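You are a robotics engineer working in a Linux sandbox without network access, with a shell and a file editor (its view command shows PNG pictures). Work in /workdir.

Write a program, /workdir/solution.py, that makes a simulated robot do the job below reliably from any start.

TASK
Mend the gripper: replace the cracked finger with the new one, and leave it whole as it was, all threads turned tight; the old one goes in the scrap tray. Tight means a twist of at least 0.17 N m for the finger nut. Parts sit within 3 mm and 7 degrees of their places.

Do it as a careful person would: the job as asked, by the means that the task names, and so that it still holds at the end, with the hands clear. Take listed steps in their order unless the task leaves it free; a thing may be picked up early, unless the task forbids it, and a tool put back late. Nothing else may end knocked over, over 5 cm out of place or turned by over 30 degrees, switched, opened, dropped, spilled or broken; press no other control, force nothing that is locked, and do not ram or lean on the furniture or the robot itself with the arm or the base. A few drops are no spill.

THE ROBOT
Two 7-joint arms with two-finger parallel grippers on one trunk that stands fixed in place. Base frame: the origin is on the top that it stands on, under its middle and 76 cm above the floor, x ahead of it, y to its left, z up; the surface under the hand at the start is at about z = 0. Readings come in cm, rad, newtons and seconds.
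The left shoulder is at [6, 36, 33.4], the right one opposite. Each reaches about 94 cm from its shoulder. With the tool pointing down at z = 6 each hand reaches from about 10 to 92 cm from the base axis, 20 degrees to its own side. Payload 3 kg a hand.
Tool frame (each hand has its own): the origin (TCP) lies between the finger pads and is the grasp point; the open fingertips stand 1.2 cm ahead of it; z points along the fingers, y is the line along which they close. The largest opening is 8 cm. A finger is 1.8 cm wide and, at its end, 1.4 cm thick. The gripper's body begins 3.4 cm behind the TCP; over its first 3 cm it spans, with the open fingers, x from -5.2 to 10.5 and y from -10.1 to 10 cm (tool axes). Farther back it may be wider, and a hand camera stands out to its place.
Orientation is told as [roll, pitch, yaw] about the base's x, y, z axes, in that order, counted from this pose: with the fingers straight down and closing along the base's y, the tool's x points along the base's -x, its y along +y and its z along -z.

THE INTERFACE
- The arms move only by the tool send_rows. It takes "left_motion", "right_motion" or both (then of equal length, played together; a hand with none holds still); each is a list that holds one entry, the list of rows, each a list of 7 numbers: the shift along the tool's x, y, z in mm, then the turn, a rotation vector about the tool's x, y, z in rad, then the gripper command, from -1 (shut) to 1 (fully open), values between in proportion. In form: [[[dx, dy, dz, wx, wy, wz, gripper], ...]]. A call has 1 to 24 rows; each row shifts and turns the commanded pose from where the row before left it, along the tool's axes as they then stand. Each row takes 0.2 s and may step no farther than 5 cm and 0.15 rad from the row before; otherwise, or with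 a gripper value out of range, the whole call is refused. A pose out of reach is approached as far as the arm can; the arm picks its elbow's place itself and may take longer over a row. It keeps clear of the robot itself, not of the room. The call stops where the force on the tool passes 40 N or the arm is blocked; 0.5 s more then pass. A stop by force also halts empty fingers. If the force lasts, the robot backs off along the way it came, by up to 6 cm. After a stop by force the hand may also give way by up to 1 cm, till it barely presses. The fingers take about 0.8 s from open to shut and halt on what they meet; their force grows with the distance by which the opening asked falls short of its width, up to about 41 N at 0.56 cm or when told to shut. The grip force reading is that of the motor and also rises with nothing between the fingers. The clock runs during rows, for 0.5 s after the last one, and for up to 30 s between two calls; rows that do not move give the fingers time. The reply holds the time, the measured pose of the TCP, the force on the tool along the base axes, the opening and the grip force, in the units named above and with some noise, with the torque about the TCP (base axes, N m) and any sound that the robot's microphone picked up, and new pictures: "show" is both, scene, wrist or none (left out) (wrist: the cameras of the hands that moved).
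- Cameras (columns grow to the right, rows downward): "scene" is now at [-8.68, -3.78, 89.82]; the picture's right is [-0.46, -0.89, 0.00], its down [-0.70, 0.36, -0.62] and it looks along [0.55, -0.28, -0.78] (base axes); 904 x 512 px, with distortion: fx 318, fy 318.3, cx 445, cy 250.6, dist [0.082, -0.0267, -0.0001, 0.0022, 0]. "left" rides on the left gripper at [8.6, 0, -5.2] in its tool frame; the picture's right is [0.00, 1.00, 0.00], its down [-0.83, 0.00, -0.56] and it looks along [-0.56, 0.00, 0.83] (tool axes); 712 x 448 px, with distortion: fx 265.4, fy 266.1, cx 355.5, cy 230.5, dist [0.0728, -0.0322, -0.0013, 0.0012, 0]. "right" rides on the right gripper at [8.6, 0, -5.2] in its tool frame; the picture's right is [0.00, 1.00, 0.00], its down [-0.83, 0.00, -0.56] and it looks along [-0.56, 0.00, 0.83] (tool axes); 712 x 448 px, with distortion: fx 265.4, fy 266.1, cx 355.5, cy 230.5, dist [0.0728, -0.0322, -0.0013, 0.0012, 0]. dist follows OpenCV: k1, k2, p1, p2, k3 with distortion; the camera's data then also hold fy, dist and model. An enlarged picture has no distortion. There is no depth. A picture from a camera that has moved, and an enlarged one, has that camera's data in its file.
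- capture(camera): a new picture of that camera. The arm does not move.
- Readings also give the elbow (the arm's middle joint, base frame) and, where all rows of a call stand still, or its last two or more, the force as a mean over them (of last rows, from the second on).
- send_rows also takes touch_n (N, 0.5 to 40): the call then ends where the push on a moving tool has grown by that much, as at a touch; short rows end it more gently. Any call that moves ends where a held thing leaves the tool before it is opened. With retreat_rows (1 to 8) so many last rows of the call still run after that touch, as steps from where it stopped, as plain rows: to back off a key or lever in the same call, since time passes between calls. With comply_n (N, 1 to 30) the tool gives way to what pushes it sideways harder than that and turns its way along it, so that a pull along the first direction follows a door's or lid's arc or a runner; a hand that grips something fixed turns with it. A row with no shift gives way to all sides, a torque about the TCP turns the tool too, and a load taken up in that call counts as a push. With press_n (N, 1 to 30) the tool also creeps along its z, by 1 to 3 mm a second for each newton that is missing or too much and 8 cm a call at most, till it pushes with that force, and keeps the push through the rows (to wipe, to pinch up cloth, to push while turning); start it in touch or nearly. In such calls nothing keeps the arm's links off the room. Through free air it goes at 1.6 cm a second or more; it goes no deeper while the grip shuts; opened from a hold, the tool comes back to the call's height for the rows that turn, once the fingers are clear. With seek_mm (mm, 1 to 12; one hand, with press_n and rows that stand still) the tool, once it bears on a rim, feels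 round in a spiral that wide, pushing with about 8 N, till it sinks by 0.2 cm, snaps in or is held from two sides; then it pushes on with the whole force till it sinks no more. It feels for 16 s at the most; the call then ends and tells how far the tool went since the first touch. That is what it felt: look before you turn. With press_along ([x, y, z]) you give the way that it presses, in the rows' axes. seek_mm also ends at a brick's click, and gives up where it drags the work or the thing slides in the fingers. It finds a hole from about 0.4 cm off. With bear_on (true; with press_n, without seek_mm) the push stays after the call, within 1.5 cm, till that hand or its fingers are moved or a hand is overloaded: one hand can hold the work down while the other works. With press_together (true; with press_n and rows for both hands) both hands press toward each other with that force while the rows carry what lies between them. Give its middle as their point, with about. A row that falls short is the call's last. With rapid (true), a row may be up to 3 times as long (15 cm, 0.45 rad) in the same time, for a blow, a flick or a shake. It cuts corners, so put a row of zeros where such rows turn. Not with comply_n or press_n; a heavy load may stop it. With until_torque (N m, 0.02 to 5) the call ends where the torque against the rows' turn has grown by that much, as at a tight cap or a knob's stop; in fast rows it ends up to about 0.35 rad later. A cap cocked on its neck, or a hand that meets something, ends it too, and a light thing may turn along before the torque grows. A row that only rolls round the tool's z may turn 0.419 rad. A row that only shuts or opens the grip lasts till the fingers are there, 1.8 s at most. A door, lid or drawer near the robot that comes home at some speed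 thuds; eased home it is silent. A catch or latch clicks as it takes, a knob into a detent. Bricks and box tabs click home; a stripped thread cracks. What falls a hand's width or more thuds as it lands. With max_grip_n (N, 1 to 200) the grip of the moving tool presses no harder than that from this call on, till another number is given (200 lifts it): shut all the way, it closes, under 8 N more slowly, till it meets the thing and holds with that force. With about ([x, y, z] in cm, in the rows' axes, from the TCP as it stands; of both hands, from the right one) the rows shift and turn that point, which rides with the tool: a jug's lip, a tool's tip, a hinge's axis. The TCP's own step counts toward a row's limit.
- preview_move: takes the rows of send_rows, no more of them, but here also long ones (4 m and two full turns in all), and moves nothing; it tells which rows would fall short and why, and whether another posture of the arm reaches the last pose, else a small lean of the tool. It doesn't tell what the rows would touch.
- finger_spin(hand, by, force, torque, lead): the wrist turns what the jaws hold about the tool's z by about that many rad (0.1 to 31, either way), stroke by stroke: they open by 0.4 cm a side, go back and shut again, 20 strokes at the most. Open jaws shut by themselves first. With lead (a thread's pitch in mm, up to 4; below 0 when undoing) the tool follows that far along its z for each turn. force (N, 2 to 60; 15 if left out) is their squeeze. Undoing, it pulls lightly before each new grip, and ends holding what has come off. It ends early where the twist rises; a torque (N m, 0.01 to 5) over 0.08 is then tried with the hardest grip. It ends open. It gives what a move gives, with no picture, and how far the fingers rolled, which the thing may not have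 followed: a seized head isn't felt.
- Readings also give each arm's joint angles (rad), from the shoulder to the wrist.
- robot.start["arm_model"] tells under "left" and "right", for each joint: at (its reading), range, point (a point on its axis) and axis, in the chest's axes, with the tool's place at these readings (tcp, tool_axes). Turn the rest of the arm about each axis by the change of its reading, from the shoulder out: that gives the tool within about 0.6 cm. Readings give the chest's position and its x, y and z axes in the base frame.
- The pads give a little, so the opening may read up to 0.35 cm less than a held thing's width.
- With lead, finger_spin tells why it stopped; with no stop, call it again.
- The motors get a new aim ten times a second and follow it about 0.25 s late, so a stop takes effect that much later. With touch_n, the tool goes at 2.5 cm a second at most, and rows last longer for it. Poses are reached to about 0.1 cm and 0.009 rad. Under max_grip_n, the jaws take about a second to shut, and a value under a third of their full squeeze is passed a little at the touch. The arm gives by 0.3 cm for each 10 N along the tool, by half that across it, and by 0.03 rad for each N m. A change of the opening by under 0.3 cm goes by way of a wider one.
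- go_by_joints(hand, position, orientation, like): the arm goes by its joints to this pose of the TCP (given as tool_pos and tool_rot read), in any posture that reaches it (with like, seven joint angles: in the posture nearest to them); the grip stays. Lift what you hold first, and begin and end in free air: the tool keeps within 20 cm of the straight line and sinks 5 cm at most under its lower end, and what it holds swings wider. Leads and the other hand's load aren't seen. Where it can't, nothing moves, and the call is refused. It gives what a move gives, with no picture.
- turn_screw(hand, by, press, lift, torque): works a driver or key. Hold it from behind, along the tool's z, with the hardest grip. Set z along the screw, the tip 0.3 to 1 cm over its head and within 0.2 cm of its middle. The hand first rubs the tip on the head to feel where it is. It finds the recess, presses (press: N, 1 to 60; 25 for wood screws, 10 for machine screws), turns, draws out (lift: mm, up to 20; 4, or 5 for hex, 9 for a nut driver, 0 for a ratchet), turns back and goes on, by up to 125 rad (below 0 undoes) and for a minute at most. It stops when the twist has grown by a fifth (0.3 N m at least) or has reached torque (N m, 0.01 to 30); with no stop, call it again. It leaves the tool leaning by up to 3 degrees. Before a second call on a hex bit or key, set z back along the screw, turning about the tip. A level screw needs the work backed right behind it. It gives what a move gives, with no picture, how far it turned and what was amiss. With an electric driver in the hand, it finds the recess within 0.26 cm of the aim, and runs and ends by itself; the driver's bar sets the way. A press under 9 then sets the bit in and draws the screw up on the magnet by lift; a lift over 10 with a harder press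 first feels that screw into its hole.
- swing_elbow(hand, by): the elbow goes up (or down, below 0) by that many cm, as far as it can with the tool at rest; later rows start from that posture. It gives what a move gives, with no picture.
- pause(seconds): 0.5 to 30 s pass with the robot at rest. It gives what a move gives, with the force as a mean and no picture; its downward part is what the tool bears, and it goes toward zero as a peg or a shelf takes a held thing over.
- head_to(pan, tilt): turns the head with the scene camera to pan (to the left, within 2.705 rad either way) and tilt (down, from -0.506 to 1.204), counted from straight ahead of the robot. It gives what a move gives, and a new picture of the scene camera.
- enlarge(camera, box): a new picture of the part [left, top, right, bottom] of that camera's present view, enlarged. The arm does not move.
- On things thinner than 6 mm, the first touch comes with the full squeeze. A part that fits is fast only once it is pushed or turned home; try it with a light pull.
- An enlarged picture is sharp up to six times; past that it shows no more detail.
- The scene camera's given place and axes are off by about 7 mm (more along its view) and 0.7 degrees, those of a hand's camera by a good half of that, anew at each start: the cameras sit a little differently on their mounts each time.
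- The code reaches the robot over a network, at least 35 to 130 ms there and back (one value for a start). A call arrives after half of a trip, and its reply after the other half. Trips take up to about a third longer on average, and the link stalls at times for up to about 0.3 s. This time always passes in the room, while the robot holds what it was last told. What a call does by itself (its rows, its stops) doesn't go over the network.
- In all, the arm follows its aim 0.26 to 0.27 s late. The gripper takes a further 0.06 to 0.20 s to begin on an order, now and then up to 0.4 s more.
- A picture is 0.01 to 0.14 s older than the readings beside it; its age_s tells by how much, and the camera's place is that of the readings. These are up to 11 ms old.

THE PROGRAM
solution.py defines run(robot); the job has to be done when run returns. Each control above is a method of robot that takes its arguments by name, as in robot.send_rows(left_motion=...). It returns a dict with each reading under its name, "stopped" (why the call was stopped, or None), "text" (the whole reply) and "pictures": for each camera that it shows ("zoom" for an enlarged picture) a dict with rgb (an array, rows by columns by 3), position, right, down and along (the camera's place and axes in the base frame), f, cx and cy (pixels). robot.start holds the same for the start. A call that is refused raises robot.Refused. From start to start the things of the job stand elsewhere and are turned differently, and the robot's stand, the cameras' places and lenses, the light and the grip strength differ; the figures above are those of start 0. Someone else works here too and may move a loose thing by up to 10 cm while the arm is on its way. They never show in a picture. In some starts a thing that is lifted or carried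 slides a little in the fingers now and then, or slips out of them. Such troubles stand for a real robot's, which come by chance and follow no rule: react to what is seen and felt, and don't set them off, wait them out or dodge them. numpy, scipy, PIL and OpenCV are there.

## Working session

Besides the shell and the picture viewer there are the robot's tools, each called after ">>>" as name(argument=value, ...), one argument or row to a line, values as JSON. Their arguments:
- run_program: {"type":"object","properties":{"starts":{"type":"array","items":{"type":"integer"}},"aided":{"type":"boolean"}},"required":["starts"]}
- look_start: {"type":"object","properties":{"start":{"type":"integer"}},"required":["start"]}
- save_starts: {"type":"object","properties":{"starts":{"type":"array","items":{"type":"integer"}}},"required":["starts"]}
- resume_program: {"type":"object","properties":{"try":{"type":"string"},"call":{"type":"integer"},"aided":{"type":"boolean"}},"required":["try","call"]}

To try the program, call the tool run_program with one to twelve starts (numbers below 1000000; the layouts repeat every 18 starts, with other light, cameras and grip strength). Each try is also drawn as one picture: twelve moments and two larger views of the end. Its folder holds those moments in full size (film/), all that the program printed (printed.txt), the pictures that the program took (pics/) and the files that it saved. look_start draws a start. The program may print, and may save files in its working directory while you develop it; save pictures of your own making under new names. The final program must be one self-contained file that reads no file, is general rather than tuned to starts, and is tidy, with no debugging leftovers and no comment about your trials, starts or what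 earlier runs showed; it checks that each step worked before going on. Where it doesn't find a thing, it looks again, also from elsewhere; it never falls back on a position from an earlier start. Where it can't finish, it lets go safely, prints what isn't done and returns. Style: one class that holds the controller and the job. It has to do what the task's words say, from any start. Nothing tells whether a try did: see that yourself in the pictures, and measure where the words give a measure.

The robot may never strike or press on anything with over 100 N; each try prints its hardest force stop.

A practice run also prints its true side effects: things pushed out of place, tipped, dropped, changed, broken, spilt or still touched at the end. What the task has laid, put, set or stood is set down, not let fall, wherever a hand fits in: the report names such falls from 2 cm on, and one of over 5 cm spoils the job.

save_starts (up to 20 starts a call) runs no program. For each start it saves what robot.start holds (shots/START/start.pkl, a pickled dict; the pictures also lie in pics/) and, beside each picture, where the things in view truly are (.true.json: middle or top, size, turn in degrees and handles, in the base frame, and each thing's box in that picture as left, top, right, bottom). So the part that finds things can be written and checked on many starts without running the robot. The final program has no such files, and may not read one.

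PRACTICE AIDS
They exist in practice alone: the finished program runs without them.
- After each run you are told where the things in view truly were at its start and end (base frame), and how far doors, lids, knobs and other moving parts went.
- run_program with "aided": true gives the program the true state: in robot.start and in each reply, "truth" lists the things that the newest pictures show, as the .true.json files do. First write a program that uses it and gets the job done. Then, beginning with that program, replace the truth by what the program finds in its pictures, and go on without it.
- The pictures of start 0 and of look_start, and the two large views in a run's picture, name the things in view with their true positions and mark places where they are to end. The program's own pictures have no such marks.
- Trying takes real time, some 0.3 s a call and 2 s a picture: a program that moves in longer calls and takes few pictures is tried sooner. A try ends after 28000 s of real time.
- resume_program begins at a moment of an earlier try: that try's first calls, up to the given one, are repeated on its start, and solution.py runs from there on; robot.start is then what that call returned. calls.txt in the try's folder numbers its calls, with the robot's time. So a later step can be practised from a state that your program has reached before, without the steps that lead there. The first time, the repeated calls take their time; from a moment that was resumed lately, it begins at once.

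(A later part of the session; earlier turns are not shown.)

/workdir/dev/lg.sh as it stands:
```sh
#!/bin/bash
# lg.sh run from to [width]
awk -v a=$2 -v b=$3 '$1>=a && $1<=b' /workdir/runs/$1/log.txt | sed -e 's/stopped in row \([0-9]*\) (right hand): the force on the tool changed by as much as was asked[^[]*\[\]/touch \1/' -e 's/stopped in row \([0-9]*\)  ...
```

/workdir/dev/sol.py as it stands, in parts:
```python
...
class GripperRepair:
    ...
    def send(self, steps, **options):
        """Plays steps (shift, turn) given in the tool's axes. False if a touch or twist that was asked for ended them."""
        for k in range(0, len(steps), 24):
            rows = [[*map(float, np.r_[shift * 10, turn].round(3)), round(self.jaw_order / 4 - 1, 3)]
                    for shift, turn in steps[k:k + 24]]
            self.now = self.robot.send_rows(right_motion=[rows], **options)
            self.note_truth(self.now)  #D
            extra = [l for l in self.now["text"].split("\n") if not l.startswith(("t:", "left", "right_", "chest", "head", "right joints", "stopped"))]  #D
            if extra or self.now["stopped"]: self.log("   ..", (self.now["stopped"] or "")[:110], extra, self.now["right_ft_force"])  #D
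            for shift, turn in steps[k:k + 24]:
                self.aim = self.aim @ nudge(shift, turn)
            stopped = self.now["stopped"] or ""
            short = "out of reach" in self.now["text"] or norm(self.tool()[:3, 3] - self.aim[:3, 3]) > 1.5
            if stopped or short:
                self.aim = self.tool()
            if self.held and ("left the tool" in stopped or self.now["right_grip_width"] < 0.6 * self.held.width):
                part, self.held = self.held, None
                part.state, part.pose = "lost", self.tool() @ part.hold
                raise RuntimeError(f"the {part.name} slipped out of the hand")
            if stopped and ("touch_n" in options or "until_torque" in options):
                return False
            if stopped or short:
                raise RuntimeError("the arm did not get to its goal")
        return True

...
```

View /workdir/pics/m.png

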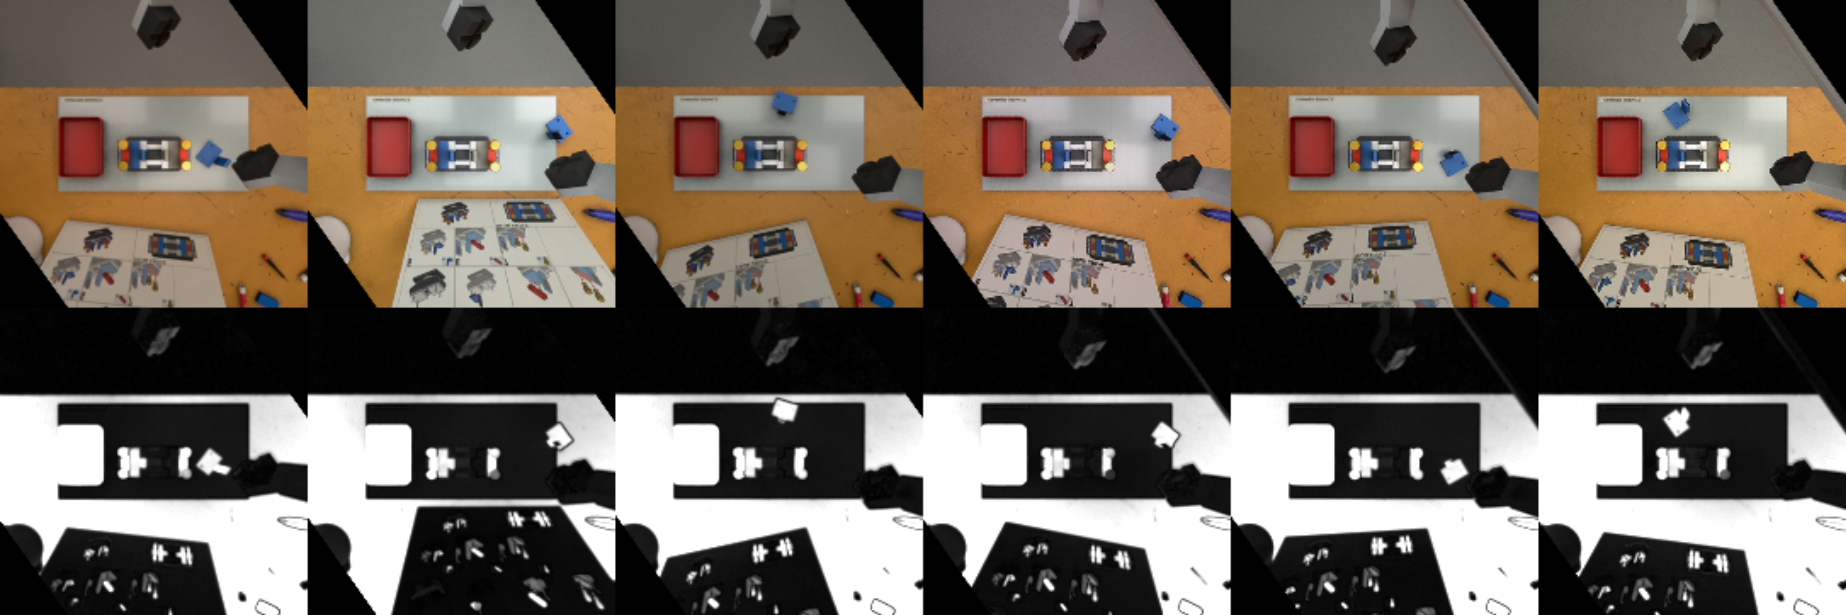

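```bash
cd /workdir && grep -n "passed\|40 N\|force on the tool pass\|blocked" runs/018_start*/log.txt | cut -c1-260; grep -h "POSTURE" runs/018_start*/log.txt | wc -l; echo; dev/lg.sh 018_start1 700 900 170 | grep -v "stroke\|shows" | head -70
```

```text
runs/018_start8/log.txt:132:  423.4    ..  ['stops so far: 1, the hardest at 40 N'] [0.5, -0.3, -0.6]
runs/018_start8/log.txt:133:  424.4    ..  ['stops so far: 1, the hardest at 40 N'] [1.2, -0.6, -0.3]
runs/018_start8/log.txt:142:  425.3    ..  ['stops so far: 1, the hardest at 40 N'] [-1.2, -0.7, -0.1]
runs/018_start8/log.txt:143:  431.4    ..  ['stops so far: 1, the hardest at 40 N'] [-0.6, 0.0, 0.6]
runs/018_start8/log.txt:144:  432.4    ..  ['stops so far: 1, the hardest at 40 N'] [-0.3, 0.2, 0.7]
runs/018_start8/log.txt:151:  435.9    ..  ['stops so far: 1, the hardest at 40 N'] [-0.2, 0.2, 0.4]
runs/018_start8/log.txt:152:  436.6    ..  ['stops so far: 1, the hardest at 40 N'] [1.7, -0.1, 0.3]
runs/018_start8/log.txt:153:  437.6    ..  ['stops so far: 1, the hardest at 40 N'] [-0.6, 1.2, -0.2]
runs/018_start8/log.txt:154:  439.4    ..  ['stops so far: 1, the hardest at 40 N'] [0.5, -0.4, 0.3]
runs/018_start8/log.txt:155:  440.4    ..  ['stops so far: 1, the hardest at 40 N'] [0.1, 0.9, -1.0]
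runs/018_start8/log.txt:156:  442.2    ..  ['stops so far: 1, the hardest at 40 N'] [0.8, -0.1, 0.1]
runs/018_start8/log.txt:157:  443.2    ..  ['stops so far: 1, the hardest at 40 N'] [-0.8, 0.1, 0.1]
runs/018_start8/log.txt:160:  449.1    ..  ['stops so far: 1, the hardest at 40 N'] [-0.1, -0.3, 0.5]
runs/018_start8/log.txt:161:  451.3    ..  ['stops so far: 1, the hardest at 40 N'] [-0.5, 0.3, -0.5]
runs/018_start8/log.txt:162:  452.2    ..  ['stops so far: 1, the hardest at 40 N'] [-0.3, 0.0, 0.0]
runs/018_start8/log.txt:164:  454.4    ..  ['stops so far: 1, the hardest at 40 N'] [0.9, 0.2, 0.9]
runs/018_start8/log.txt:165:  455.3    ..  ['stops so far: 1, the hardest at 40 N'] [0.3, 0.1, 0.3]
runs/018_start8/log.txt:166:  456.3    ..  ['stops so far: 1, the hardest at 40 N'] [0.9, -0.4, -0.6]
runs/018_start8/log.txt:167:  457.3    ..  ['stops so far: 1, the hardest at 40 N'] [-0.3, -0.3, -0.7]
runs/018_start8/log.txt:169:  458.2    ..  ['stops so far: 1, the hardest at 40 N'] [0.3, -0.7, -0.2]
runs/018_start8/log.txt:172:  464.0    ..  ['stops so far: 1, the hardest at 40 N'] [-0.3, 0.2, -1.0]
runs/018_start8/log.txt:173:  465.1    ..  ['stops so far: 1, the hardest at 40 N'] [0.0, -0.5, 0.5]
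runs/018_start8/log.txt:174:  466.1    ..  ['stops so far: 1, the hardest at 40 N'] [0.1, -0.9, -0.3]
runs/018_start8/log.txt:178:  467.3    ..  ['stops so far: 1, the hardest at 40 N'] [-0.5, 0.0, 0.3]
runs/018_start8/log.txt:179:  468.3    ..  ['stops so far: 1, the hardest at 40 N'] [-0.3, 0.2, -0.4]
runs/018_start8/log.txt:181:  469.2    ..  ['stops so far: 1, the hardest at 40 N'] [-0.2, 0.3, 0.3]
runs/018_start8/log.txt:183:  470.2    ..  ['stops so far: 1, the hardest at 40 N'] [0.0, 0.5, 0.4]
runs/018_start8/log.txt:184:  471.2    ..  ['stops so far: 1, the hardest at 40 N'] [0.3, 0.2, -0.3]
runs/018_start8/log.txt:185:  472.1    ..  ['stops so far: 1, the hardest at 40 N'] [-0.6, 0.3, -0.5]
runs/018_start8/log.txt:186:  473.2    ..  ['stops so far: 1, the hardest at 40 N'] [-0.6, 0.0, 0.1]
runs/018_start8/log.txt:189:  478.8    .. stopped in row 24 (right hand): the force on the tool changed by as much as was asked; the commanded pose now  ['stops so far: 1, the hardest at 40 N'] [0.9, -1.0, -0.7]
runs/018_start8/log.txt:191:  479.8    ..  ['stops so far: 1, the hardest at 40 N'] [0.8, -0.2, -0.4]
runs/018_start8/log.txt:192:  480.8    ..  ['stops so far: 1, the hardest at 40 N'] [0.1, 0.1, 0.5]
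runs/018_start8/log.txt:193:  484.2    ..  ['stops so far: 1, the hardest at 40 N'] [0.6, 0.3, 0.0]
runs/018_start8/log.txt:194:  485.0    ..  ['stops so far: 1, the hardest at 40 N'] [-0.1, 0.3, 0.7]
runs/018_start8/log.txt:195:  485.9    ..  ['stops so far: 1, the hardest at 40 N'] [-0.6, 0.3, 0.4]
runs/018_start8/log.txt:196:  487.8    ..  ['stops so far: 1, the hardest at 40 N'] [0.3, -1.4, -0.4]
runs/018_start8/log.txt:197:  488.7    ..  ['stops so far: 1, the hardest at 40 N'] [-0.9, -0.4, 0.4]
runs/018_start8/log.txt:198:  490.5    ..  ['stops so far: 1, the hardest at 40 N'] [0.2, 0.2, 0.3]
runs/018_start8/log.txt:199:  491.5    ..  ['stops so far: 1, the hardest at 40 N'] [0.5, 0.8, -0.4]
runs/018_start8/log.txt:203:  495.4    ..  ['stops so far: 1, the hardest at 40 N'] [-0.2, -0.6, 0.4]
runs/018_start8/log.txt:204:  496.4    ..  ['stops so far: 1, the hardest at 40 N'] [0.1, 0.2, 0.2]
runs/018_start8/log.txt:210:  499.9    ..  ['stops so far: 1, the hardest at 40 N'] [-0.2, 0.2, -0.3]
runs/018_start8/log.txt:211:  500.6    ..  ['stops so far: 1, the hardest at 40 N'] [0.0, 0.6, -0.2]
runs/018_start8/log.txt:212:  501.6    ..  ['stops so far: 1, the hardest at 40 N'] [-0.3, 0.1, -0.4]
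runs/018_start8/log.txt:213:  503.4    ..  ['stops so far: 1, the hardest at 40 N'] [-1.0, 0.1, -0.1]
runs/018_start8/log.txt:214:  504.4    ..  ['stops so far: 1, the hardest at 40 N'] [-0.3, 0.2, 0.3]
runs/018_start8/log.txt:215:  506.2    ..  ['stops so far: 1, the hardest at 40 N'] [-0.2, -0.1, 0.6]
runs/018_start8/log.txt:216:  507.2    ..  ['stops so far: 1, the hardest at 40 N'] [0.3, 0.8, 0.7]
runs/018_start8/log.txt:219:  509.5    ..  ['stops so far: 1, the hardest at 40 N'] [0.2, -0.6, 0.1]
runs/018_start8/log.txt:220:  510.5    ..  ['stops so far: 1, the hardest at 40 N'] [-0.3, 0.5, 0.0]
runs/018_start8/log.txt:222:  514.2    ..  ['stops so far: 1, the hardest at 40 N'] [0.1, 0.9, 0.6]
runs/018_start8/log.txt:223:  515.1    ..  ['stops so far: 1, the hardest at 40 N'] [0.4, 0.3, -0.9]
runs/018_start8/log.txt:224:  516.1    ..  ['stops so far: 1, the hardest at 40 N'] [0.0, -0.2, 0.2]
runs/018_start8/log.txt:225:  517.1    ..  ['stops so far: 1, the hardest at 40 N'] [-0.6, 0.0, 0.5]
runs/018_start8/log.txt:227:  518.4    ..  ['stops so far: 1, the hardest at 40 N'] [0.1, -0.5, 0.5]
runs/018_start8/log.txt:230:  523.4    ..  ['stops so far: 1, the hardest at 40 N'] [0.2, 0.8, 0.5]
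runs/018_start8/log.txt:231:  524.3    ..  ['stops so far: 1, the hardest at 40 N'] [0.1, -0.6, -0.7]
runs/018_start8/log.txt:235:  525.5    ..  ['stops so far: 1, the hardest at 40 N'] [0.4, 0.3, -0.9]
runs/018_start8/log.txt:236:  526.5    ..  ['stops so far: 1, the hardest at 40 N'] [-0.2, -0.2, 0.1]
runs/018_start8/log.txt:237:  527.4    ..  ['stops so far: 1, the hardest at 40 N'] [-0.6, 0.1, -0.1]
runs/018_start8/log.txt:238:  528.4    ..  ['stops so far: 1, the hardest at 40 N'] [-0.4, 0.2, -0.6]
runs/018_start8/log.txt:239:  529.4    ..  ['stops so far: 1, the hardest at 40 N'] [-0.6, -0.3, -1.1]
runs/018_start8/log.txt:240:  530.3    ..  ['stops so far: 1, the hardest at 40 N'] [0.1, -0.7, -0.8]
runs/018_start8/log.txt:242:  534.7    .. stopped in row 19 (right hand): the force on the tool changed by as much as was asked; the commanded pose now  ['stops so far: 1, the hardest at 40 N'] [0.0, -0.2, 0.3]
runs/018_start8/log.txt:244:  535.9    ..  ['stops so far: 1, the hardest at 40 N'] [0.2, 0.1, -0.8]
runs/018_start8/log.txt:245:  536.9    ..  ['stops so far: 1, the hardest at 40 N'] [0.5, -0.9, 0.7]
runs/018_start8/log.txt:246:  541.1    ..  ['stops so far: 1, the hardest at 40 N'] [-0.2, -0.6, 0.2]
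runs/018_start8/log.txt:247:  541.9    ..  ['stops so far: 1, the hardest at 40 N'] [0.7, -0.5, 0.0]
runs/018_start8/log.txt:248:  542.8    ..  ['stops so far: 1, the hardest at 40 N'] [0.2, -0.3, -0.5]
runs/018_start8/log.txt:249:  544.6    ..  ['stops so far: 1, the hardest at 40 N'] [0.3, -0.2, 1.1]
runs/018_start8/log.txt:250:  545.6    ..  ['stops so far: 1, the hardest at 40 N'] [0.2, 1.1, 0.3]
runs/018_start8/log.txt:251:  547.4    ..  ['stops so far: 1, the hardest at 40 N'] [0.3, 0.3, 0.2]
runs/018_start8/log.txt:252:  548.4    ..  ['stops so far: 1, the hardest at 40 N'] [-0.3, -0.3, -0.5]
runs/018_start8/log.txt:256:  552.1    ..  ['stops so far: 1, the hardest at 40 N'] [-0.2, 0.7, 0.2]
runs/018_start8/log.txt:257:  553.0    ..  ['stops so far: 1, the hardest at 40 N'] [0.2, 0.4, 0.1]
runs/018_start8/log.txt:262:  556.1    ..  ['stops so far: 1, the hardest at 40 N'] [-0.2, 0.0, 0.6]
runs/018_start8/log.txt:263:  556.9    ..  ['stops so far: 1, the hardest at 40 N'] [0.0, 0.7, 0.3]
runs/018_start8/log.txt:264:  557.8    ..  ['stops so far: 1, the hardest at 40 N'] [0.4, 0.6, -0.1]
runs/018_start8/log.txt:265:  559.6    ..  ['stops so far: 1, the hardest at 40 N'] [0.4, 0.6, 0.3]
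runs/018_start8/log.txt:266:  560.6    ..  ['stops so far: 1, the hardest at 40 N'] [-0.8, 0.2, 0.5]
runs/018_start8/log.txt:267:  562.4    ..  ['stops so far: 1, the hardest at 40 N'] [0.7, -0.5, 0.4]
runs/018_start8/log.txt:268:  563.4    ..  ['stops so far: 1, the hardest at 40 N'] [-0.5, -0.1, 0.4]
runs/018_start8/log.txt:271:  566.1    ..  ['stops so far: 1, the hardest at 40 N'] [0.3, 0.3, 1.3]
runs/018_start8/log.txt:272:  567.0    ..  ['stops so far: 1, the hardest at 40 N'] [0.0, -0.4, 0.3]
runs/018_start8/log.txt:274:  570.1    ..  ['stops so far: 1, the hardest at 40 N'] [0.4, 0.4, 0.0]
runs/018_start8/log.txt:275:  571.1    ..  ['stops so far: 1, the hardest at 40 N'] [-0.6, -1.1, 0.8]
runs/018_start8/log.txt:276:  572.1    ..  ['stops so far: 1, the hardest at 40 N'] [-0.5, 0.2, 0.0]
runs/018_start8/log.txt:277:  573.0    ..  ['stops so far: 1, the hardest at 40 N'] [0.2, 0.2, -0.5]
runs/018_start8/log.txt:279:  574.6    ..  ['stops so far: 1, the hardest at 40 N'] [0.1, 0.0, 0.5]
runs/018_start8/log.txt:282:  577.6    ..  ['stops so far: 1, the hardest at 40 N'] [-0.3, 0.0, -0.4]
runs/018_start8/log.txt:283:  578.6    ..  ['stops so far: 1, the hardest at 40 N'] [0.0, 0.6, -1.0]
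runs/018_start8/log.txt:287:  579.9    ..  ['stops so far: 1, the hardest at 40 N'] [0.4, -0.2, -0.6]
runs/018_start8/log.txt:289:  581.3    ..  ['stops so far: 1, the hardest at 40 N'] [0.5, -0.8, 0.1]
runs/018_start8/log.txt:290:  582.2    ..  ['stops so far: 1, the hardest at 40 N'] [0.6, -0.2, 0.0]
runs/018_start8/log.txt:291:  583.2    ..  ['stops so far: 1, the hardest at 40 N'] [0.2, -0.6, -1.0]
runs/018_start8/log.txt:293:  584.1    ..  ['stops so far: 1, the hardest at 40 N'] [0.0, -0.3, -1.0]
runs/018_start8/log.txt:294:  585.1    ..  ['stops so far: 1, the hardest at 40 N'] [0.3, 0.1, -1.1]
runs/018_start8/log.txt:295:  586.1    ..  ['stops so far: 1, the hardest at 40 N'] [-0.1, -0.2, 0.1]
runs/018_start8/log.txt:297:  587.9    .. stopped in row 7 (right hand): the force on the tool changed by as much as was asked; the commanded pose now l ['stops so far: 1, the hardest at 40 N'] [3.3, 3.3, -3.0]
runs/018_start8/log.txt:299:  589.3    ..  ['stops so far: 1, the hardest at 40 N'] [-0.1, -0.3, -0.3]
runs/018_start8/log.txt:300:  590.3    ..  ['stops so far: 1, the hardest at 40 N'] [0.3, 0.3, 0.2]
runs/018_start8/log.txt:301:  591.5    ..  ['stops so far: 1, the hardest at 40 N'] [0.4, -0.5, 0.3]
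runs/018_start8/log.txt:302:  592.2    ..  ['stops so far: 1, the hardest at 40 N'] [0.4, 0.0, 0.4]
runs/018_start8/log.txt:303:  593.2    ..  ['stops so far: 1, the hardest at 40 N'] [-0.4, -0.1, -0.2]
runs/018_start8/log.txt:304:  595.0    ..  ['stops so far: 1, the hardest at 40 N'] [0.1, 0.3, -0.5]
runs/018_start8/log.txt:305:  596.0    ..  ['stops so far: 1, the hardest at 40 N'] [-0.5, 0.4, -1.0]
runs/018_start8/log.txt:306:  597.8    ..  ['stops so far: 1, the hardest at 40 N'] [0.0, 0.3, 0.5]
runs/018_start8/log.txt:307:  598.8    ..  ['stops so far: 1, the hardest at 40 N'] [0.1, -0.6, -0.6]
runs/018_start8/log.txt:310:  601.4    ..  ['stops so far: 1, the hardest at 40 N'] [-0.6, -0.3, -0.4]
runs/018_start8/log.txt:311:  603.0    ..  ['stops so far: 1, the hardest at 40 N'] [0.1, -1.0, -0.6]
runs/018_start8/log.txt:312:  603.9    ..  ['stops so far: 1, the hardest at 40 N'] [0.3, 0.0, 0.5]
runs/018_start8/log.txt:313:  604.9    ..  ['stops so far: 1, the hardest at 40 N'] [-1.2, -0.3, -0.1]
runs/018_start8/log.txt:314:  605.9    ..  ['stops so far: 1, the hardest at 40 N'] [-0.7, -1.4, -0.6]
runs/018_start8/log.txt:316:  607.4    ..  ['stops so far: 1, the hardest at 40 N'] [-2.7, -3.0, 0.5]
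runs/018_start8/log.txt:317:  610.6    ..  ['stops so far: 1, the hardest at 40 N'] [3.8, 0.6, -0.7]
runs/018_start8/log.txt:319:  611.7    ..  ['stops so far: 1, the hardest at 40 N'] [-0.8, 0.4, 0.2]
runs/018_start8/log.txt:320:  614.9    ..  ['stops so far: 1, the hardest at 40 N'] [0.2, -0.4, -0.1]
runs/018_start8/log.txt:321:  616.3    ..  ['stops so far: 1, the hardest at 40 N'] [-2.3, -2.3, 1.9]
runs/018_start8/log.txt:322:  619.4    ..  ['stops so far: 1, the hardest at 40 N'] [2.9, 0.6, -0.3]
runs/018_start8/log.txt:324:  620.4    ..  ['stops so far: 1, the hardest at 40 N'] [-0.2, 0.9, 1.2]
runs/018_start8/log.txt:325:  623.6    ..  ['stops so far: 1, the hardest at 40 N'] [0.0, -0.2, 0.2]
runs/018_start8/log.txt:326:  624.4    ..  ['stops so far: 1, the hardest at 40 N'] [-0.2, 0.9, 0.1]
runs/018_start8/log.txt:327:  625.8    ..  ['stops so far: 1, the hardest at 40 N'] [-1.3, -1.6, 1.1]
runs/018_start8/log.txt:328:  628.9    ..  ['stops so far: 1, the hardest at 40 N'] [-1.8, -1.3, 0.4]
runs/018_start8/log.txt:330:  630.1    ..  ['stops so far: 1, the hardest at 40 N'] [0.1, 0.3, 0.0]
runs/018_start8/log.txt:331:  633.2    ..  ['stops so far: 1, the hardest at 40 N'] [-0.4, -0.5, 0.6]
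runs/018_start8/log.txt:332:  634.4    ..  ['stops so far: 1, the hardest at 40 N'] [2.6, -1.0, 0.5]
runs/018_start8/log.txt:333:  637.7    ..  ['stops so far: 1, the hardest at 40 N'] [-1.4, -0.1, 0.4]
runs/018_start8/log.txt:335:  638.8    ..  ['stops so far: 1, the hardest at 40 N'] [-0.6, -0.8, 0.3]
runs/018_start8/log.txt:336:  641.8    ..  ['stops so far: 1, the hardest at 40 N'] [0.4, -0.3, 0.0]
runs/018_start8/log.txt:337:  643.1    ..  ['stops so far: 1, the hardest at 40 N'] [0.0, -0.9, 0.6]
runs/018_start8/log.txt:338:  646.3    ..  ['stops so far: 1, the hardest at 40 N'] [-0.4, 0.1, -0.5]
runs/018_start8/log.txt:340:  647.5    ..  ['stops so far: 1, the hardest at 40 N'] [-0.8, -0.6, 0.1]
runs/018_start8/log.txt:341:  650.6    ..  ['stops so far: 1, the hardest at 40 N'] [0.8, -0.1, 0.7]
runs/018_start8/log.txt:342:  652.0    ..  ['stops so far: 1, the hardest at 40 N'] [-0.2, -0.5, 0.2]
runs/018_start8/log.txt:343:  655.2    ..  ['stops so far: 1, the hardest at 40 N'] [-0.4, -0.3, 3.0]
runs/018_start8/log.txt:345:  656.1    ..  ['stops so far: 1, the hardest at 40 N'] [-0.2, 0.3, 1.2]
runs/018_start8/log.txt:346:  659.3    ..  ['stops so far: 1, the hardest at 40 N'] [0.9, 1.0, -0.6]
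runs/018_start8/log.txt:347:  660.0    ..  ['stops so far: 1, the hardest at 40 N'] [-0.5, -0.2, 0.9]
runs/018_start8/log.txt:348:  661.2    ..  ['stops so far: 1, the hardest at 40 N'] [2.7, -1.0, -0.6]
runs/018_start8/log.txt:349:  664.4    ..  ['stops so far: 1, the hardest at 40 N'] [3.5, -0.1, 0.5]
runs/018_start8/log.txt:351:  665.3    ..  ['stops so far: 1, the hardest at 40 N'] [-0.9, -0.5, 0.5]
runs/018_start8/log.txt:352:  668.4    ..  ['stops so far: 1, the hardest at 40 N'] [-0.6, -0.5, -0.7]
runs/018_start8/log.txt:353:  669.9    ..  ['stops so far: 1, the hardest at 40 N'] [3.7, -1.0, -0.7]
< truncated lines 146-221 >
... the hardest at 40 N'] [0.1, 0.7, 0.4]
runs/018_start8/log.txt:458:  806.2    ..  ['stops so far: 1, the hardest at 40 N'] [0.6, -1.0, 0.4]
runs/018_start8/log.txt:459:  807.6    ..  ['stops so far: 1, the hardest at 40 N'] [1.0, -1.2, 0.0]
runs/018_start8/log.txt:460:  810.7    ..  ['stops so far: 1, the hardest at 40 N'] [-1.8, 0.8, -0.2]
runs/018_start8/log.txt:462:  811.7    ..  ['stops so far: 1, the hardest at 40 N'] [0.1, 0.0, 0.3]
runs/018_start8/log.txt:463:  814.9    ..  ['stops so far: 1, the hardest at 40 N'] [0.7, -0.5, 0.6]
runs/018_start8/log.txt:464:  816.2    ..  ['stops so far: 1, the hardest at 40 N'] [3.5, -1.0, 0.0]
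runs/018_start8/log.txt:465:  819.4    ..  ['stops so far: 1, the hardest at 40 N'] [-0.5, 0.4, 0.0]
runs/018_start8/log.txt:467:  820.5    ..  ['stops so far: 1, the hardest at 40 N'] [-0.1, 0.2, -0.7]
runs/018_start8/log.txt:468:  823.7    ..  ['stops so far: 1, the hardest at 40 N'] [0.2, 0.9, -0.4]
runs/018_start8/log.txt:469:  824.5    ..  ['stops so far: 1, the hardest at 40 N'] [-0.4, 0.5, 0.7]
runs/018_start8/log.txt:470:  825.8    ..  ['stops so far: 1, the hardest at 40 N'] [0.5, -0.1, 0.4]
runs/018_start8/log.txt:471:  829.0    ..  ['stops so far: 1, the hardest at 40 N'] [2.1, -1.1, 0.3]
runs/018_start8/log.txt:473:  830.0    ..  ['stops so far: 1, the hardest at 40 N'] [-1.1, 0.3, -1.2]
runs/018_start8/log.txt:474:  833.1    ..  ['stops so far: 1, the hardest at 40 N'] [-0.1, -0.2, 0.6]
runs/018_start8/log.txt:475:  834.5    ..  ['stops so far: 1, the hardest at 40 N'] [0.6, -0.1, -1.0]
runs/018_start8/log.txt:476:  837.6    ..  ['stops so far: 1, the hardest at 40 N'] [3.3, -0.2, 0.3]
runs/018_start8/log.txt:478:  838.8    ..  ['stops so far: 1, the hardest at 40 N'] [-0.8, -0.3, 0.4]
runs/018_start8/log.txt:479:  842.0    ..  ['stops so far: 1, the hardest at 40 N'] [0.3, 0.3, -1.0]
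runs/018_start8/log.txt:480:  842.7    ..  ['stops so far: 1, the hardest at 40 N'] [-0.2, -0.3, -0.5]
runs/018_start8/log.txt:481:  844.1    ..  ['stops so far: 1, the hardest at 40 N'] [0.8, -0.2, 0.0]
runs/018_start8/log.txt:482:  847.2    ..  ['stops so far: 1, the hardest at 40 N'] [2.2, -0.7, -0.4]
runs/018_start8/log.txt:484:  848.6    ..  ['stops so far: 1, the hardest at 40 N'] [0.1, 0.1, -0.1]
runs/018_start8/log.txt:485:  851.8    ..  ['stops so far: 1, the hardest at 40 N'] [-0.7, -0.5, -1.4]
runs/018_start8/log.txt:486:  853.1    ..  ['stops so far: 1, the hardest at 40 N'] [-0.2, 0.0, 0.4]
runs/018_start8/log.txt:487:  856.3    ..  ['stops so far: 1, the hardest at 40 N'] [1.6, 0.7, 0.3]
runs/018_start8/log.txt:489:  857.5    ..  ['stops so far: 1, the hardest at 40 N'] [0.9, 0.4, 1.0]
runs/018_start8/log.txt:490:  860.6    ..  ['stops so far: 1, the hardest at 40 N'] [0.9, 0.2, -1.2]
runs/018_start8/log.txt:491:  862.0    ..  ['stops so far: 1, the hardest at 40 N'] [-0.1, -0.5, 0.2]
runs/018_start8/log.txt:492:  864.6    .. stopped in row 11 (right hand): the torque grew by the amount asked; the commanded pose is now the measured on ['stops so far: 1, the hardest at 40 N'] [-3.0, -0.4, 1.1]
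runs/018_start8/log.txt:494:  865.8    ..  ['stops so far: 1, the hardest at 40 N'] [0.5, -0.4, -0.2]
runs/018_start8/log.txt:495:  868.2    ..  ['stops so far: 1, the hardest at 40 N'] [0.6, 0.4, 1.0]
runs/018_start8/log.txt:496:  868.9    ..  ['stops so far: 1, the hardest at 40 N'] [0.9, -0.3, 0.8]
runs/018_start8/log.txt:497:  870.3    ..  ['stops so far: 1, the hardest at 40 N'] [-0.4, -0.1, -0.1]
runs/018_start8/log.txt:498:  871.2    .. stopped in row 2 (right hand): the torque grew by the amount asked; the commanded pose is now the measured one ['stops so far: 1, the hardest at 40 N'] [-0.2, 0.7, 0.3]
runs/018_start8/log.txt:500:  872.6    ..  ['stops so far: 1, the hardest at 40 N'] [0.7, -0.4, 0.2]
runs/018_start8/log.txt:501:  873.4    ..  ['stops so far: 1, the hardest at 40 N'] [-0.6, 0.3, 0.3]
runs/018_start8/log.txt:502:  875.0    ..  ['stops so far: 1, the hardest at 40 N'] [-0.1, -1.0, 0.4]
runs/018_start8/log.txt:503:  875.8    ..  ['stops so far: 1, the hardest at 40 N'] [0.4, 0.1, 0.1]
runs/018_start8/log.txt:504:  876.7    ..  ['stops so far: 1, the hardest at 40 N'] [0.5, 0.2, 0.2]
runs/018_start8/log.txt:505:  878.5    ..  ['stops so far: 1, the hardest at 40 N'] [-0.1, 0.0, 0.5]
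runs/018_start8/log.txt:506:  879.5    ..  ['stops so far: 1, the hardest at 40 N'] [0.1, -0.4, -0.5]
runs/018_start8/log.txt:507:  881.4    ..  ['stops so far: 1, the hardest at 40 N'] [-0.5, 0.5, -0.6]
runs/018_start8/log.txt:508:  882.3    ..  ['stops so far: 1, the hardest at 40 N'] [0.3, 1.0, 0.0]
runs/018_start8/log.txt:512:  884.4    ..  ['stops so far: 1, the hardest at 40 N'] [0.3, 0.2, 0.2]
runs/018_start8/log.txt:513:  885.1    ..  ['stops so far: 1, the hardest at 40 N'] [0.5, -0.4, -0.4]
runs/018_start8/log.txt:514:  886.1    ..  ['stops so far: 1, the hardest at 40 N'] [-0.8, -0.1, 0.1]
runs/018_start8/log.txt:515:  887.9    ..  ['stops so far: 1, the hardest at 40 N'] [-0.4, -0.8, 0.7]
runs/018_start8/log.txt:516:  888.9    ..  ['stops so far: 1, the hardest at 40 N'] [-0.2, -0.4, -0.2]
runs/018_start8/log.txt:517:  890.7    ..  ['stops so far: 1, the hardest at 40 N'] [-0.3, 0.6, -0.8]
runs/018_start8/log.txt:518:  891.7    ..  ['stops so far: 1, the hardest at 40 N'] [-0.3, 0.2, 0.3]
runs/018_start8/log.txt:520:  895.9    ..  ['stops so far: 1, the hardest at 40 N'] [0.6, -1.2, -0.4]
runs/018_start8/log.txt:521:  897.4    ..  ['stops so far: 1, the hardest at 40 N'] [-0.6, -0.2, 0.4]
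runs/018_start8/log.txt:522:  898.4    ..  ['stops so far: 1, the hardest at 40 N'] [-0.9, -0.7, 0.1]
runs/018_start8/log.txt:523:  899.4    ..  ['stops so far: 1, the hardest at 40 N'] [-0.4, -0.3, 1.4]
runs/018_start8/log.txt:524:  900.3    ..  ['stops so far: 1, the hardest at 40 N'] [-0.7, 0.3, 0.3]
runs/018_start8/log.txt:526:  901.3    ..  ['stops so far: 1, the hardest at 40 N'] [1.4, 0.4, 0.1]
runs/018_start8/log.txt:527:  902.0    ..  ['stops so far: 1, the hardest at 40 N'] [4.3, -1.2, 0.0]
runs/018_start8/log.txt:528:  902.8    ..  ['stops so far: 1, the hardest at 40 N'] [3.2, -1.4, 0.3]
runs/018_start8/log.txt:529:  903.5    ..  ['stops so far: 1, the hardest at 40 N'] [2.0, 2.0, -0.1]
runs/018_start8/log.txt:531:  904.9    ..  ['stops so far: 1, the hardest at 40 N'] [0.1, -0.6, -1.2]
runs/018_start8/log.txt:532:  905.7    ..  ['stops so far: 1, the hardest at 40 N'] [0.0, 0.5, 0.4]
runs/018_start8/log.txt:533:  907.1    ..  ['stops so far: 1, the hardest at 40 N'] [0.7, -0.3, -0.2]
runs/018_start8/log.txt:534:  908.6    ..  ['stops so far: 1, the hardest at 40 N'] [0.6, 0.5, -0.1]
runs/018_start8/log.txt:535:  909.6    ..  ['stops so far: 1, the hardest at 40 N'] [-0.5, 0.8, 0.2]
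runs/018_start8/log.txt:536:  910.6    ..  ['stops so far: 1, the hardest at 40 N'] [0.0, 0.2, 0.4]
runs/018_start8/log.txt:537:  911.5    ..  ['stops so far: 1, the hardest at 40 N'] [-0.6, 0.5, 0.2]
runs/018_start8/log.txt:538:  912.5    ..  ['stops so far: 1, the hardest at 40 N'] [-0.1, -0.3, 0.5]
runs/018_start8/log.txt:540:  913.6    ..  ['stops so far: 1, the hardest at 40 N'] [2.9, 1.1, 0.0]
runs/018_start8/log.txt:541:  914.4    ..  ['stops so far: 1, the hardest at 40 N'] [3.9, -0.7, 0.0]
runs/018_start8/log.txt:542:  915.2    ..  ['stops so far: 1, the hardest at 40 N'] [1.8, 2.5, 2.2]
runs/018_start8/log.txt:543:  915.9    ..  ['stops so far: 1, the hardest at 40 N'] [3.2, -0.3, 2.5]
runs/018_start8/log.txt:544:  916.7    ..  ['stops so far: 1, the hardest at 40 N'] [3.2, 0.6, 2.7]
runs/018_start8/log.txt:546:  917.6    ..  ['stops so far: 1, the hardest at 40 N'] [-0.2, 0.2, -0.4]
runs/018_start8/log.txt:547:  918.4    ..  ['stops so far: 1, the hardest at 40 N'] [0.8, 0.2, 0.9]
runs/018_start8/log.txt:549:  921.4    ..  ['stops so far: 1, the hardest at 40 N'] [0.1, 0.3, 0.0]
runs/018_start8/log.txt:550:  922.2    ..  ['stops so far: 1, the hardest at 40 N'] [0.2, 0.3, 0.5]
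runs/018_start8/log.txt:551:  923.1    ..  ['stops so far: 1, the hardest at 40 N'] [0.5, 0.0, 0.2]
runs/018_start8/log.txt:552:  925.0    ..  ['stops so far: 1, the hardest at 40 N'] [-0.1, 0.4, -0.1]
runs/018_start8/log.txt:553:  925.9    ..  ['stops so far: 1, the hardest at 40 N'] [0.4, -0.5, -0.9]
runs/018_start8/log.txt:554:  927.7    ..  ['stops so far: 1, the hardest at 40 N'] [-0.3, 0.0, -0.5]
runs/018_start8/log.txt:555:  928.7    ..  ['stops so far: 1, the hardest at 40 N'] [0.0, 0.5, 1.0]
runs/018_start8/log.txt:557:  934.9    ..  ['stops so far: 1, the hardest at 40 N'] [0.3, -0.1, -0.5]
runs/018_start8/log.txt:558:  936.7    ..  ['stops so far: 1, the hardest at 40 N'] [-0.8, 0.3, -1.6]
runs/018_start8/log.txt:559:  937.7    ..  ['stops so far: 1, the hardest at 40 N'] [1.0, -0.2, 0.5]
runs/018_start8/log.txt:560:  938.6    ..  ['stops so far: 1, the hardest at 40 N'] [-0.9, -1.1, -0.7]
runs/018_start8/log.txt:561:  939.6    ..  ['stops so far: 1, the hardest at 40 N'] [0.6, 0.6, -0.1]
runs/018_start8/log.txt:563:  940.5    ..  ['stops so far: 1, the hardest at 40 N'] [2.6, 1.5, 0.1]
runs/018_start8/log.txt:564:  941.3    ..  ['stops so far: 1, the hardest at 40 N'] [4.1, -1.1, 0.7]
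runs/018_start8/log.txt:565:  942.1    ..  ['stops so far: 1, the hardest at 40 N'] [1.6, 2.8, 1.1]
runs/018_start8/log.txt:566:  942.8    ..  ['stops so far: 1, the hardest at 40 N'] [2.6, 1.9, -0.6]
runs/018_start8/log.txt:567:  943.6    ..  ['stops so far: 1, the hardest at 40 N'] [3.8, 2.2, -1.0]
runs/018_start8/log.txt:568:  944.4    ..  ['stops so far: 1, the hardest at 40 N'] [5.5, 1.4, 0.3]
runs/018_start8/log.txt:570:  945.9    ..  ['stops so far: 1, the hardest at 40 N'] [0.4, 0.0, 0.3]
runs/018_start8/log.txt:571:  946.7    ..  ['stops so far: 1, the hardest at 40 N'] [0.3, 0.3, -0.6]
runs/018_start8/log.txt:572:  948.1    ..  ['stops so far: 1, the hardest at 40 N'] [0.4, 0.2, -0.3]
runs/018_start8/log.txt:573:  949.9    ..  ['stops so far: 1, the hardest at 40 N'] [0.1, 1.0, 0.1]
runs/018_start8/log.txt:574:  950.8    ..  ['stops so far: 1, the hardest at 40 N'] [0.7, 0.0, 0.8]
runs/018_start8/log.txt:575:  951.8    ..  ['stops so far: 1, the hardest at 40 N'] [-0.7, 0.4, -0.6]
runs/018_start8/log.txt:576:  952.8    ..  ['stops so far: 1, the hardest at 40 N'] [0.1, 0.1, -0.2]
runs/018_start8/log.txt:578:  953.7    ..  ['stops so far: 1, the hardest at 40 N'] [1.9, 0.3, 0.5]
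runs/018_start8/log.txt:579:  954.5    ..  ['stops so far: 1, the hardest at 40 N'] [1.1, -0.1, 0.4]
runs/018_start8/log.txt:580:  955.2    ..  ['stops so far: 1, the hardest at 40 N'] [0.4, 0.0, 0.1]
runs/018_start8/log.txt:581:  956.0    ..  ['stops so far: 1, the hardest at 40 N'] [4.1, -1.1, -0.2]
runs/018_start8/log.txt:582:  956.8    ..  ['stops so far: 1, the hardest at 40 N'] [0.7, -0.3, 0.1]
runs/018_start8/log.txt:583:  957.5    ..  ['stops so far: 1, the hardest at 40 N'] [-0.1, 0.7, -0.9]
runs/018_start8/log.txt:585:  958.7    ..  ['stops so far: 1, the hardest at 40 N'] [-0.1, 0.1, -0.5]
runs/018_start8/log.txt:586:  959.5    ..  ['stops so far: 1, the hardest at 40 N'] [-0.3, -0.6, 0.0]
runs/018_start8/log.txt:588:  963.5    ..  ['stops so far: 1, the hardest at 40 N'] [0.2, 0.3, 0.3]
runs/018_start8/log.txt:589:  964.2    ..  ['stops so far: 1, the hardest at 40 N'] [0.2, -0.1, -0.5]
runs/018_start8/log.txt:590:  965.2    ..  ['stops so far: 1, the hardest at 40 N'] [0.4, 0.0, -0.7]
runs/018_start8/log.txt:591:  967.0    ..  ['stops so far: 1, the hardest at 40 N'] [0.1, 0.6, 0.1]
runs/018_start8/log.txt:592:  968.0    ..  ['stops so far: 1, the hardest at 40 N'] [-0.2, -0.4, -0.3]
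runs/018_start8/log.txt:593:  969.8    ..  ['stops so far: 1, the hardest at 40 N'] [1.0, 0.2, -0.3]
runs/018_start8/log.txt:594:  970.8    ..  ['stops so far: 1, the hardest at 40 N'] [-0.2, -0.3, -0.2]
runs/018_start8/log.txt:596:  977.2    ..  ['stops so far: 1, the hardest at 40 N'] [0.0, 0.4, 0.6]
runs/018_start8/log.txt:597:  979.3    ..  ['stops so far: 1, the hardest at 40 N'] [-0.6, 0.7, -0.3]
runs/018_start8/log.txt:598:  980.3    ..  ['stops so far: 1, the hardest at 40 N'] [0.7, -0.4, 1.0]
runs/018_start8/log.txt:601:  981.1    ..  ['stops so far: 1, the hardest at 40 N'] [0.1, 0.9, 0.1]
runs/018_start8/log.txt:602:  981.9    ..  ['stops so far: 1, the hardest at 40 N'] [-0.1, -0.4, 0.6]
runs/018_start8/log.txt:603:  982.9    ..  ['stops so far: 1, the hardest at 40 N'] [0.4, -0.6, -0.5]
runs/018_start8/log.txt:604:  983.8    ..  ['stops so far: 1, the hardest at 40 N'] [-0.3, 0.7, 0.1]
25

 705.1 approach 5 [ 0.01 0.04 -0.03] q3 0.201
 706.5 .. touch 4 [-0.7, -0.6, 0.1]
 706.5 slide_on finger nut [ 0. -0.11] left 0.54 of 0.5 [-0.7, -0.6, 0.1] [ 0.01 -0.04]
 709.8 TRUE finger nut (68.3, -10.2, 10.8, -100.0, 1)
 710.7 hold finger nut [-0.06 0.06 -0.02 -0.02 -0.47 -0.4 ] support 0.78 w 2.28
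 710.7 hold finger nut [-0.19 0.06 0.02 -0.02 1.63 -0.39] support 0.71 w 2.28
 710.7 carry finger nut goal [ 68.4 -10.14 0.81 89.9 0. 0. ] tool [ 68.46 -10.2 3.79 89.87 0.47 -0.4 ]
 712.1 TRUE finger nut (68.4, -10.3, 10.4, -100.0, 1)
 715.8 TRUE finger nut (68.5, -10.3, 3.1, -100.0, 1)
 718.0 TRUE finger nut (68.5, -10.2, 2.5, -100.0, 1)
 718.0 .. touch 8 [0.5, 0.2, 0.3]
 718.0 set down finger nut 0.07 [0.5, 0.2, 0.3]
 721.9 refine finger nut [ 68.5 -10.13 0.83 83.07 0.05 0.05] mid [ 68.5 -10.13 2.63] tilt 0 moved [ 0.13 0.01 0.02 -0. 0. -0.12] support 0.94
 721.9 TROUBLE put on the finger nut the finger nut does not go on its studs
 721.9 STEP put on the finger nut
 739.8 inspect 1 [-0.013 0.017 -0.016 0.002] support 0.89 [ 0.09 0.06 -0. 0. 0.07 -0.03 0. 0. ]
 739.8 plan finger nut 0.02 grasp [0. 0. 3. 0. 0. 0.] 2.3 tool [ 68.5 -10.13 3.83 -51.93 -0.01 -0.07]
 743.7 refine finger nut [ 68.51 -10.12 0.84 -58.12 -0.05 -0.05] mid [ 68.51 -10.12 2.64] tilt 0 moved [ 0.01 0.01 0.01 -0. -0. -0.11] support 0.96
 750.7 approach 4 [-0.07 0.04 -0.04] q3 -0.236
 752.1 shut finger nut 2.28 22.8 [-0.5, 0.0, 1.0]
 756.4 hold finger nut [-0.13 0.06 0. 0. 0.64 0.1 ] support 0.81 w 2.31
 756.4 carry finger nut goal [ 59.24 -22.5 12.29 -67.51 0. 0. ] tool [ 59.13 -22.4 15.3 -67.51 -0.64 0.1 ]
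 764.0 approach 5 [-0.04 -0.01 0.01] q3 -0.387
 765.4 .. touch 4 [-0.3, -0.7, -0.4]
 765.4 slide_on finger nut [0. 0.] left 0.5 of 0.5 [-0.3, -0.7, -0.4] [ 0.08 -0.06]
 768.5 hold finger nut [-0.16 0.07 0.03 -0. 1.23 0.09] support 0.82 w 2.31
 768.5 carry finger nut goal [ 59.24 -22.5 12.29 -67.51 0. 0. ] tool [ 59.11 -22.37 15.32 -67.51 -1.23 0.09]
 776.0 TRUE finger nut (59.1, -22.3, 14.8, -104.0, 1)
 776.0 approach 5 [ 0.04 -0.13 -0.06] q3 -0.387
 777.9 .. touch 7 [2.9, -2.1, 0.8]
 777.9 slide_on finger nut [0. 0.] left 0.13 of 0.5 [2.9, -2.1, 0.8] [ 0.06 -0.11]
 789.0 inspect 1 [ 0.04 0.015 -0.004 0.005] support 0.87 [ 0.07 0.05 0. 0. 0.05 -0.06 -0.01 -0. -0.02 -0.01 0.12 -0. ]
 789.0 fresh finger nut [-0.02 -0.01 0.82 -0. 0. 0. ] 0.79
 796.0 approach 3 [-0. 0.03 0.04] q3 -0.058
 884.0 .. torque 10 [0.5, -1.4, -0.1]
 890.0 .. torque 2 [1.0, 0.8, 1.0]
```

```bash
cd /workdir && sed -i 's/"right joints", "stopped"))\]/"right joints", "stopped", "stops so far"))]/' dev/sol.py && sed -i "s#^awk -v a=\$2 -v b=\$3 '\$1>=a && \$1<=b' /workdir/runs/\$1/log.txt |#awk -v a=\$2 -v b=\$3 '\$1>=a \&\& \$1<=b' /workdir/runs/\$1/log.txt | grep -v '\\\\.\\\\.  \\\\[.stops so far' |#" dev/lg.sh; dev/lg.sh 018_start8 395 426 170 | grep -v "stroke\|shows" | head -30; echo; dev/lg.sh 018_start1 625 706 170 | grep  "slide_on\|approach\|hold\|inspect" | head -40
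```

```text
 396.3 approach 3 [-0.01 0. -0.01] q3 -0.585
 397.2 shut cracked finger 2.38 35.1 [-0.6, 0.3, 0.7]
 400.4 TRUE cracked finger (56.0, -22.2, 16.5, 45.0, 0)
 405.1 TRUE cracked finger (39.5, -41.8, 12.5, 134.0, 0)
 406.1 hold cracked finger [ 0.16 0.06 0.02 0.37 -0.84 0.12] support 0.77 w 2.38
 406.1 hold cracked finger [ 0.15 0.06 0.02 0.37 -0.83 0.12] support 0.77 w 2.38
 406.1 carry cracked finger goal [ 38.23 -40.43 1.28 134.97 0. 0. ] tool [ 41.3 -43.43 6.99 135.34 0.83 0.12]
 407.4 TRUE cracked finger (39.4, -41.7, 12.0, 135.0, 1)
 410.7 TRUE cracked finger (39.5, -41.7, 5.1, 135.0, 1)
 412.6 TRUE cracked finger (39.4, -41.6, 4.6, 135.0, 1)
 412.6 .. touch 7 [0.1, 0.1, 0.6]
 412.6 set down cracked finger 0.05 [0.1, 0.1, 0.6]
 415.9 refine cracked finger [ 38.08 -40.36 1.28 135.06 -0.6 -0.07] mid [ 39.37 -41.65 3.46] tilt 1 moved [-0.14 0.08 -0.03 0.01 0.01 0. ] support 0.98
 415.9 POSTURE [1.552, 0.038, -1.73, 2.855, 0.099, 0.278, -2.632]
 424.4 STEP put on the new finger
 424.4 POSTURE [2.262, 0.979, -2.005, 2.482, 0.508, 0.846, -2.449]

 631.0 approach 3 [0.01 0.04 0.05] q3 0.185
 636.6 hold finger nut [-0.07 0.07 -0.03 -0.02 0.12 -0.28] support 0.82 w 2.28
 644.3 approach 5 [ 0.06 -0.01 -0.03] q3 0.194
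 645.9 slide_on finger nut [0. 0.] left 0.51 of 0.5 [-0.2, 0.2, -0.7] [-0.08 0.02]
 649.0 hold finger nut [-0.07 0.07 -0.03 -0.03 -0.21 -0.4 ] support 0.79 w 2.28
 649.0 hold finger nut [-0.17 0.08 0.01 -0.02 1.5 -0.29] support 0.78 w 2.28
 656.7 approach 5 [-0.03 0.04 0.03] q3 0.197
 658.0 slide_on finger nut [0. 0.] left 0.52 of 0.5 [-1.2, -0.3, 0.4] [0. 0.03]
 661.2 hold finger nut [-0.07 0.07 -0.03 -0.02 -0.19 -0.38] support 0.81 w 2.28
 669.1 approach 5 [0.03 0.03 0.02] q3 0.197
 670.5 slide_on finger nut [0.11 0. ] left 0.56 of 0.5 [-0.5, 0.7, -0.8] [ 0.03 -0.01]
 674.1 hold finger nut [-0.1 0.07 -0.02 -0.03 0.44 -0.41] support 0.81 w 2.28
 679.6 approach 3 [-0.02 -0.02 -0.04] q3 0.201
 681.1 slide_on finger nut [-0.11 0. ] left 0.49 of 0.5 [-0.7, 0.1, 0.3] [0.02 0.05]
 684.9 hold finger nut [-0.1 0.06 -0.02 -0.03 0.52 -0.42] support 0.85 w 2.28
 692.4 approach 5 [-0.04 0.08 0.02] q3 0.202
 693.6 slide_on finger nut [0. 0.11] left 0.52 of 0.5 [-0.3, -0.9, 0.4] [ 0.06 -0.07]
 697.4 hold finger nut [-0.06 0.06 -0.03 -0.02 -0.34 -0.41] support 0.8 w 2.28
 697.4 hold finger nut [-0.18 0.06 0.01 -0.02 1.66 -0.45] support 0.79 w 2.28
 705.1 approach 5 [ 0.01 0.04 -0.03] q3 0.201
```

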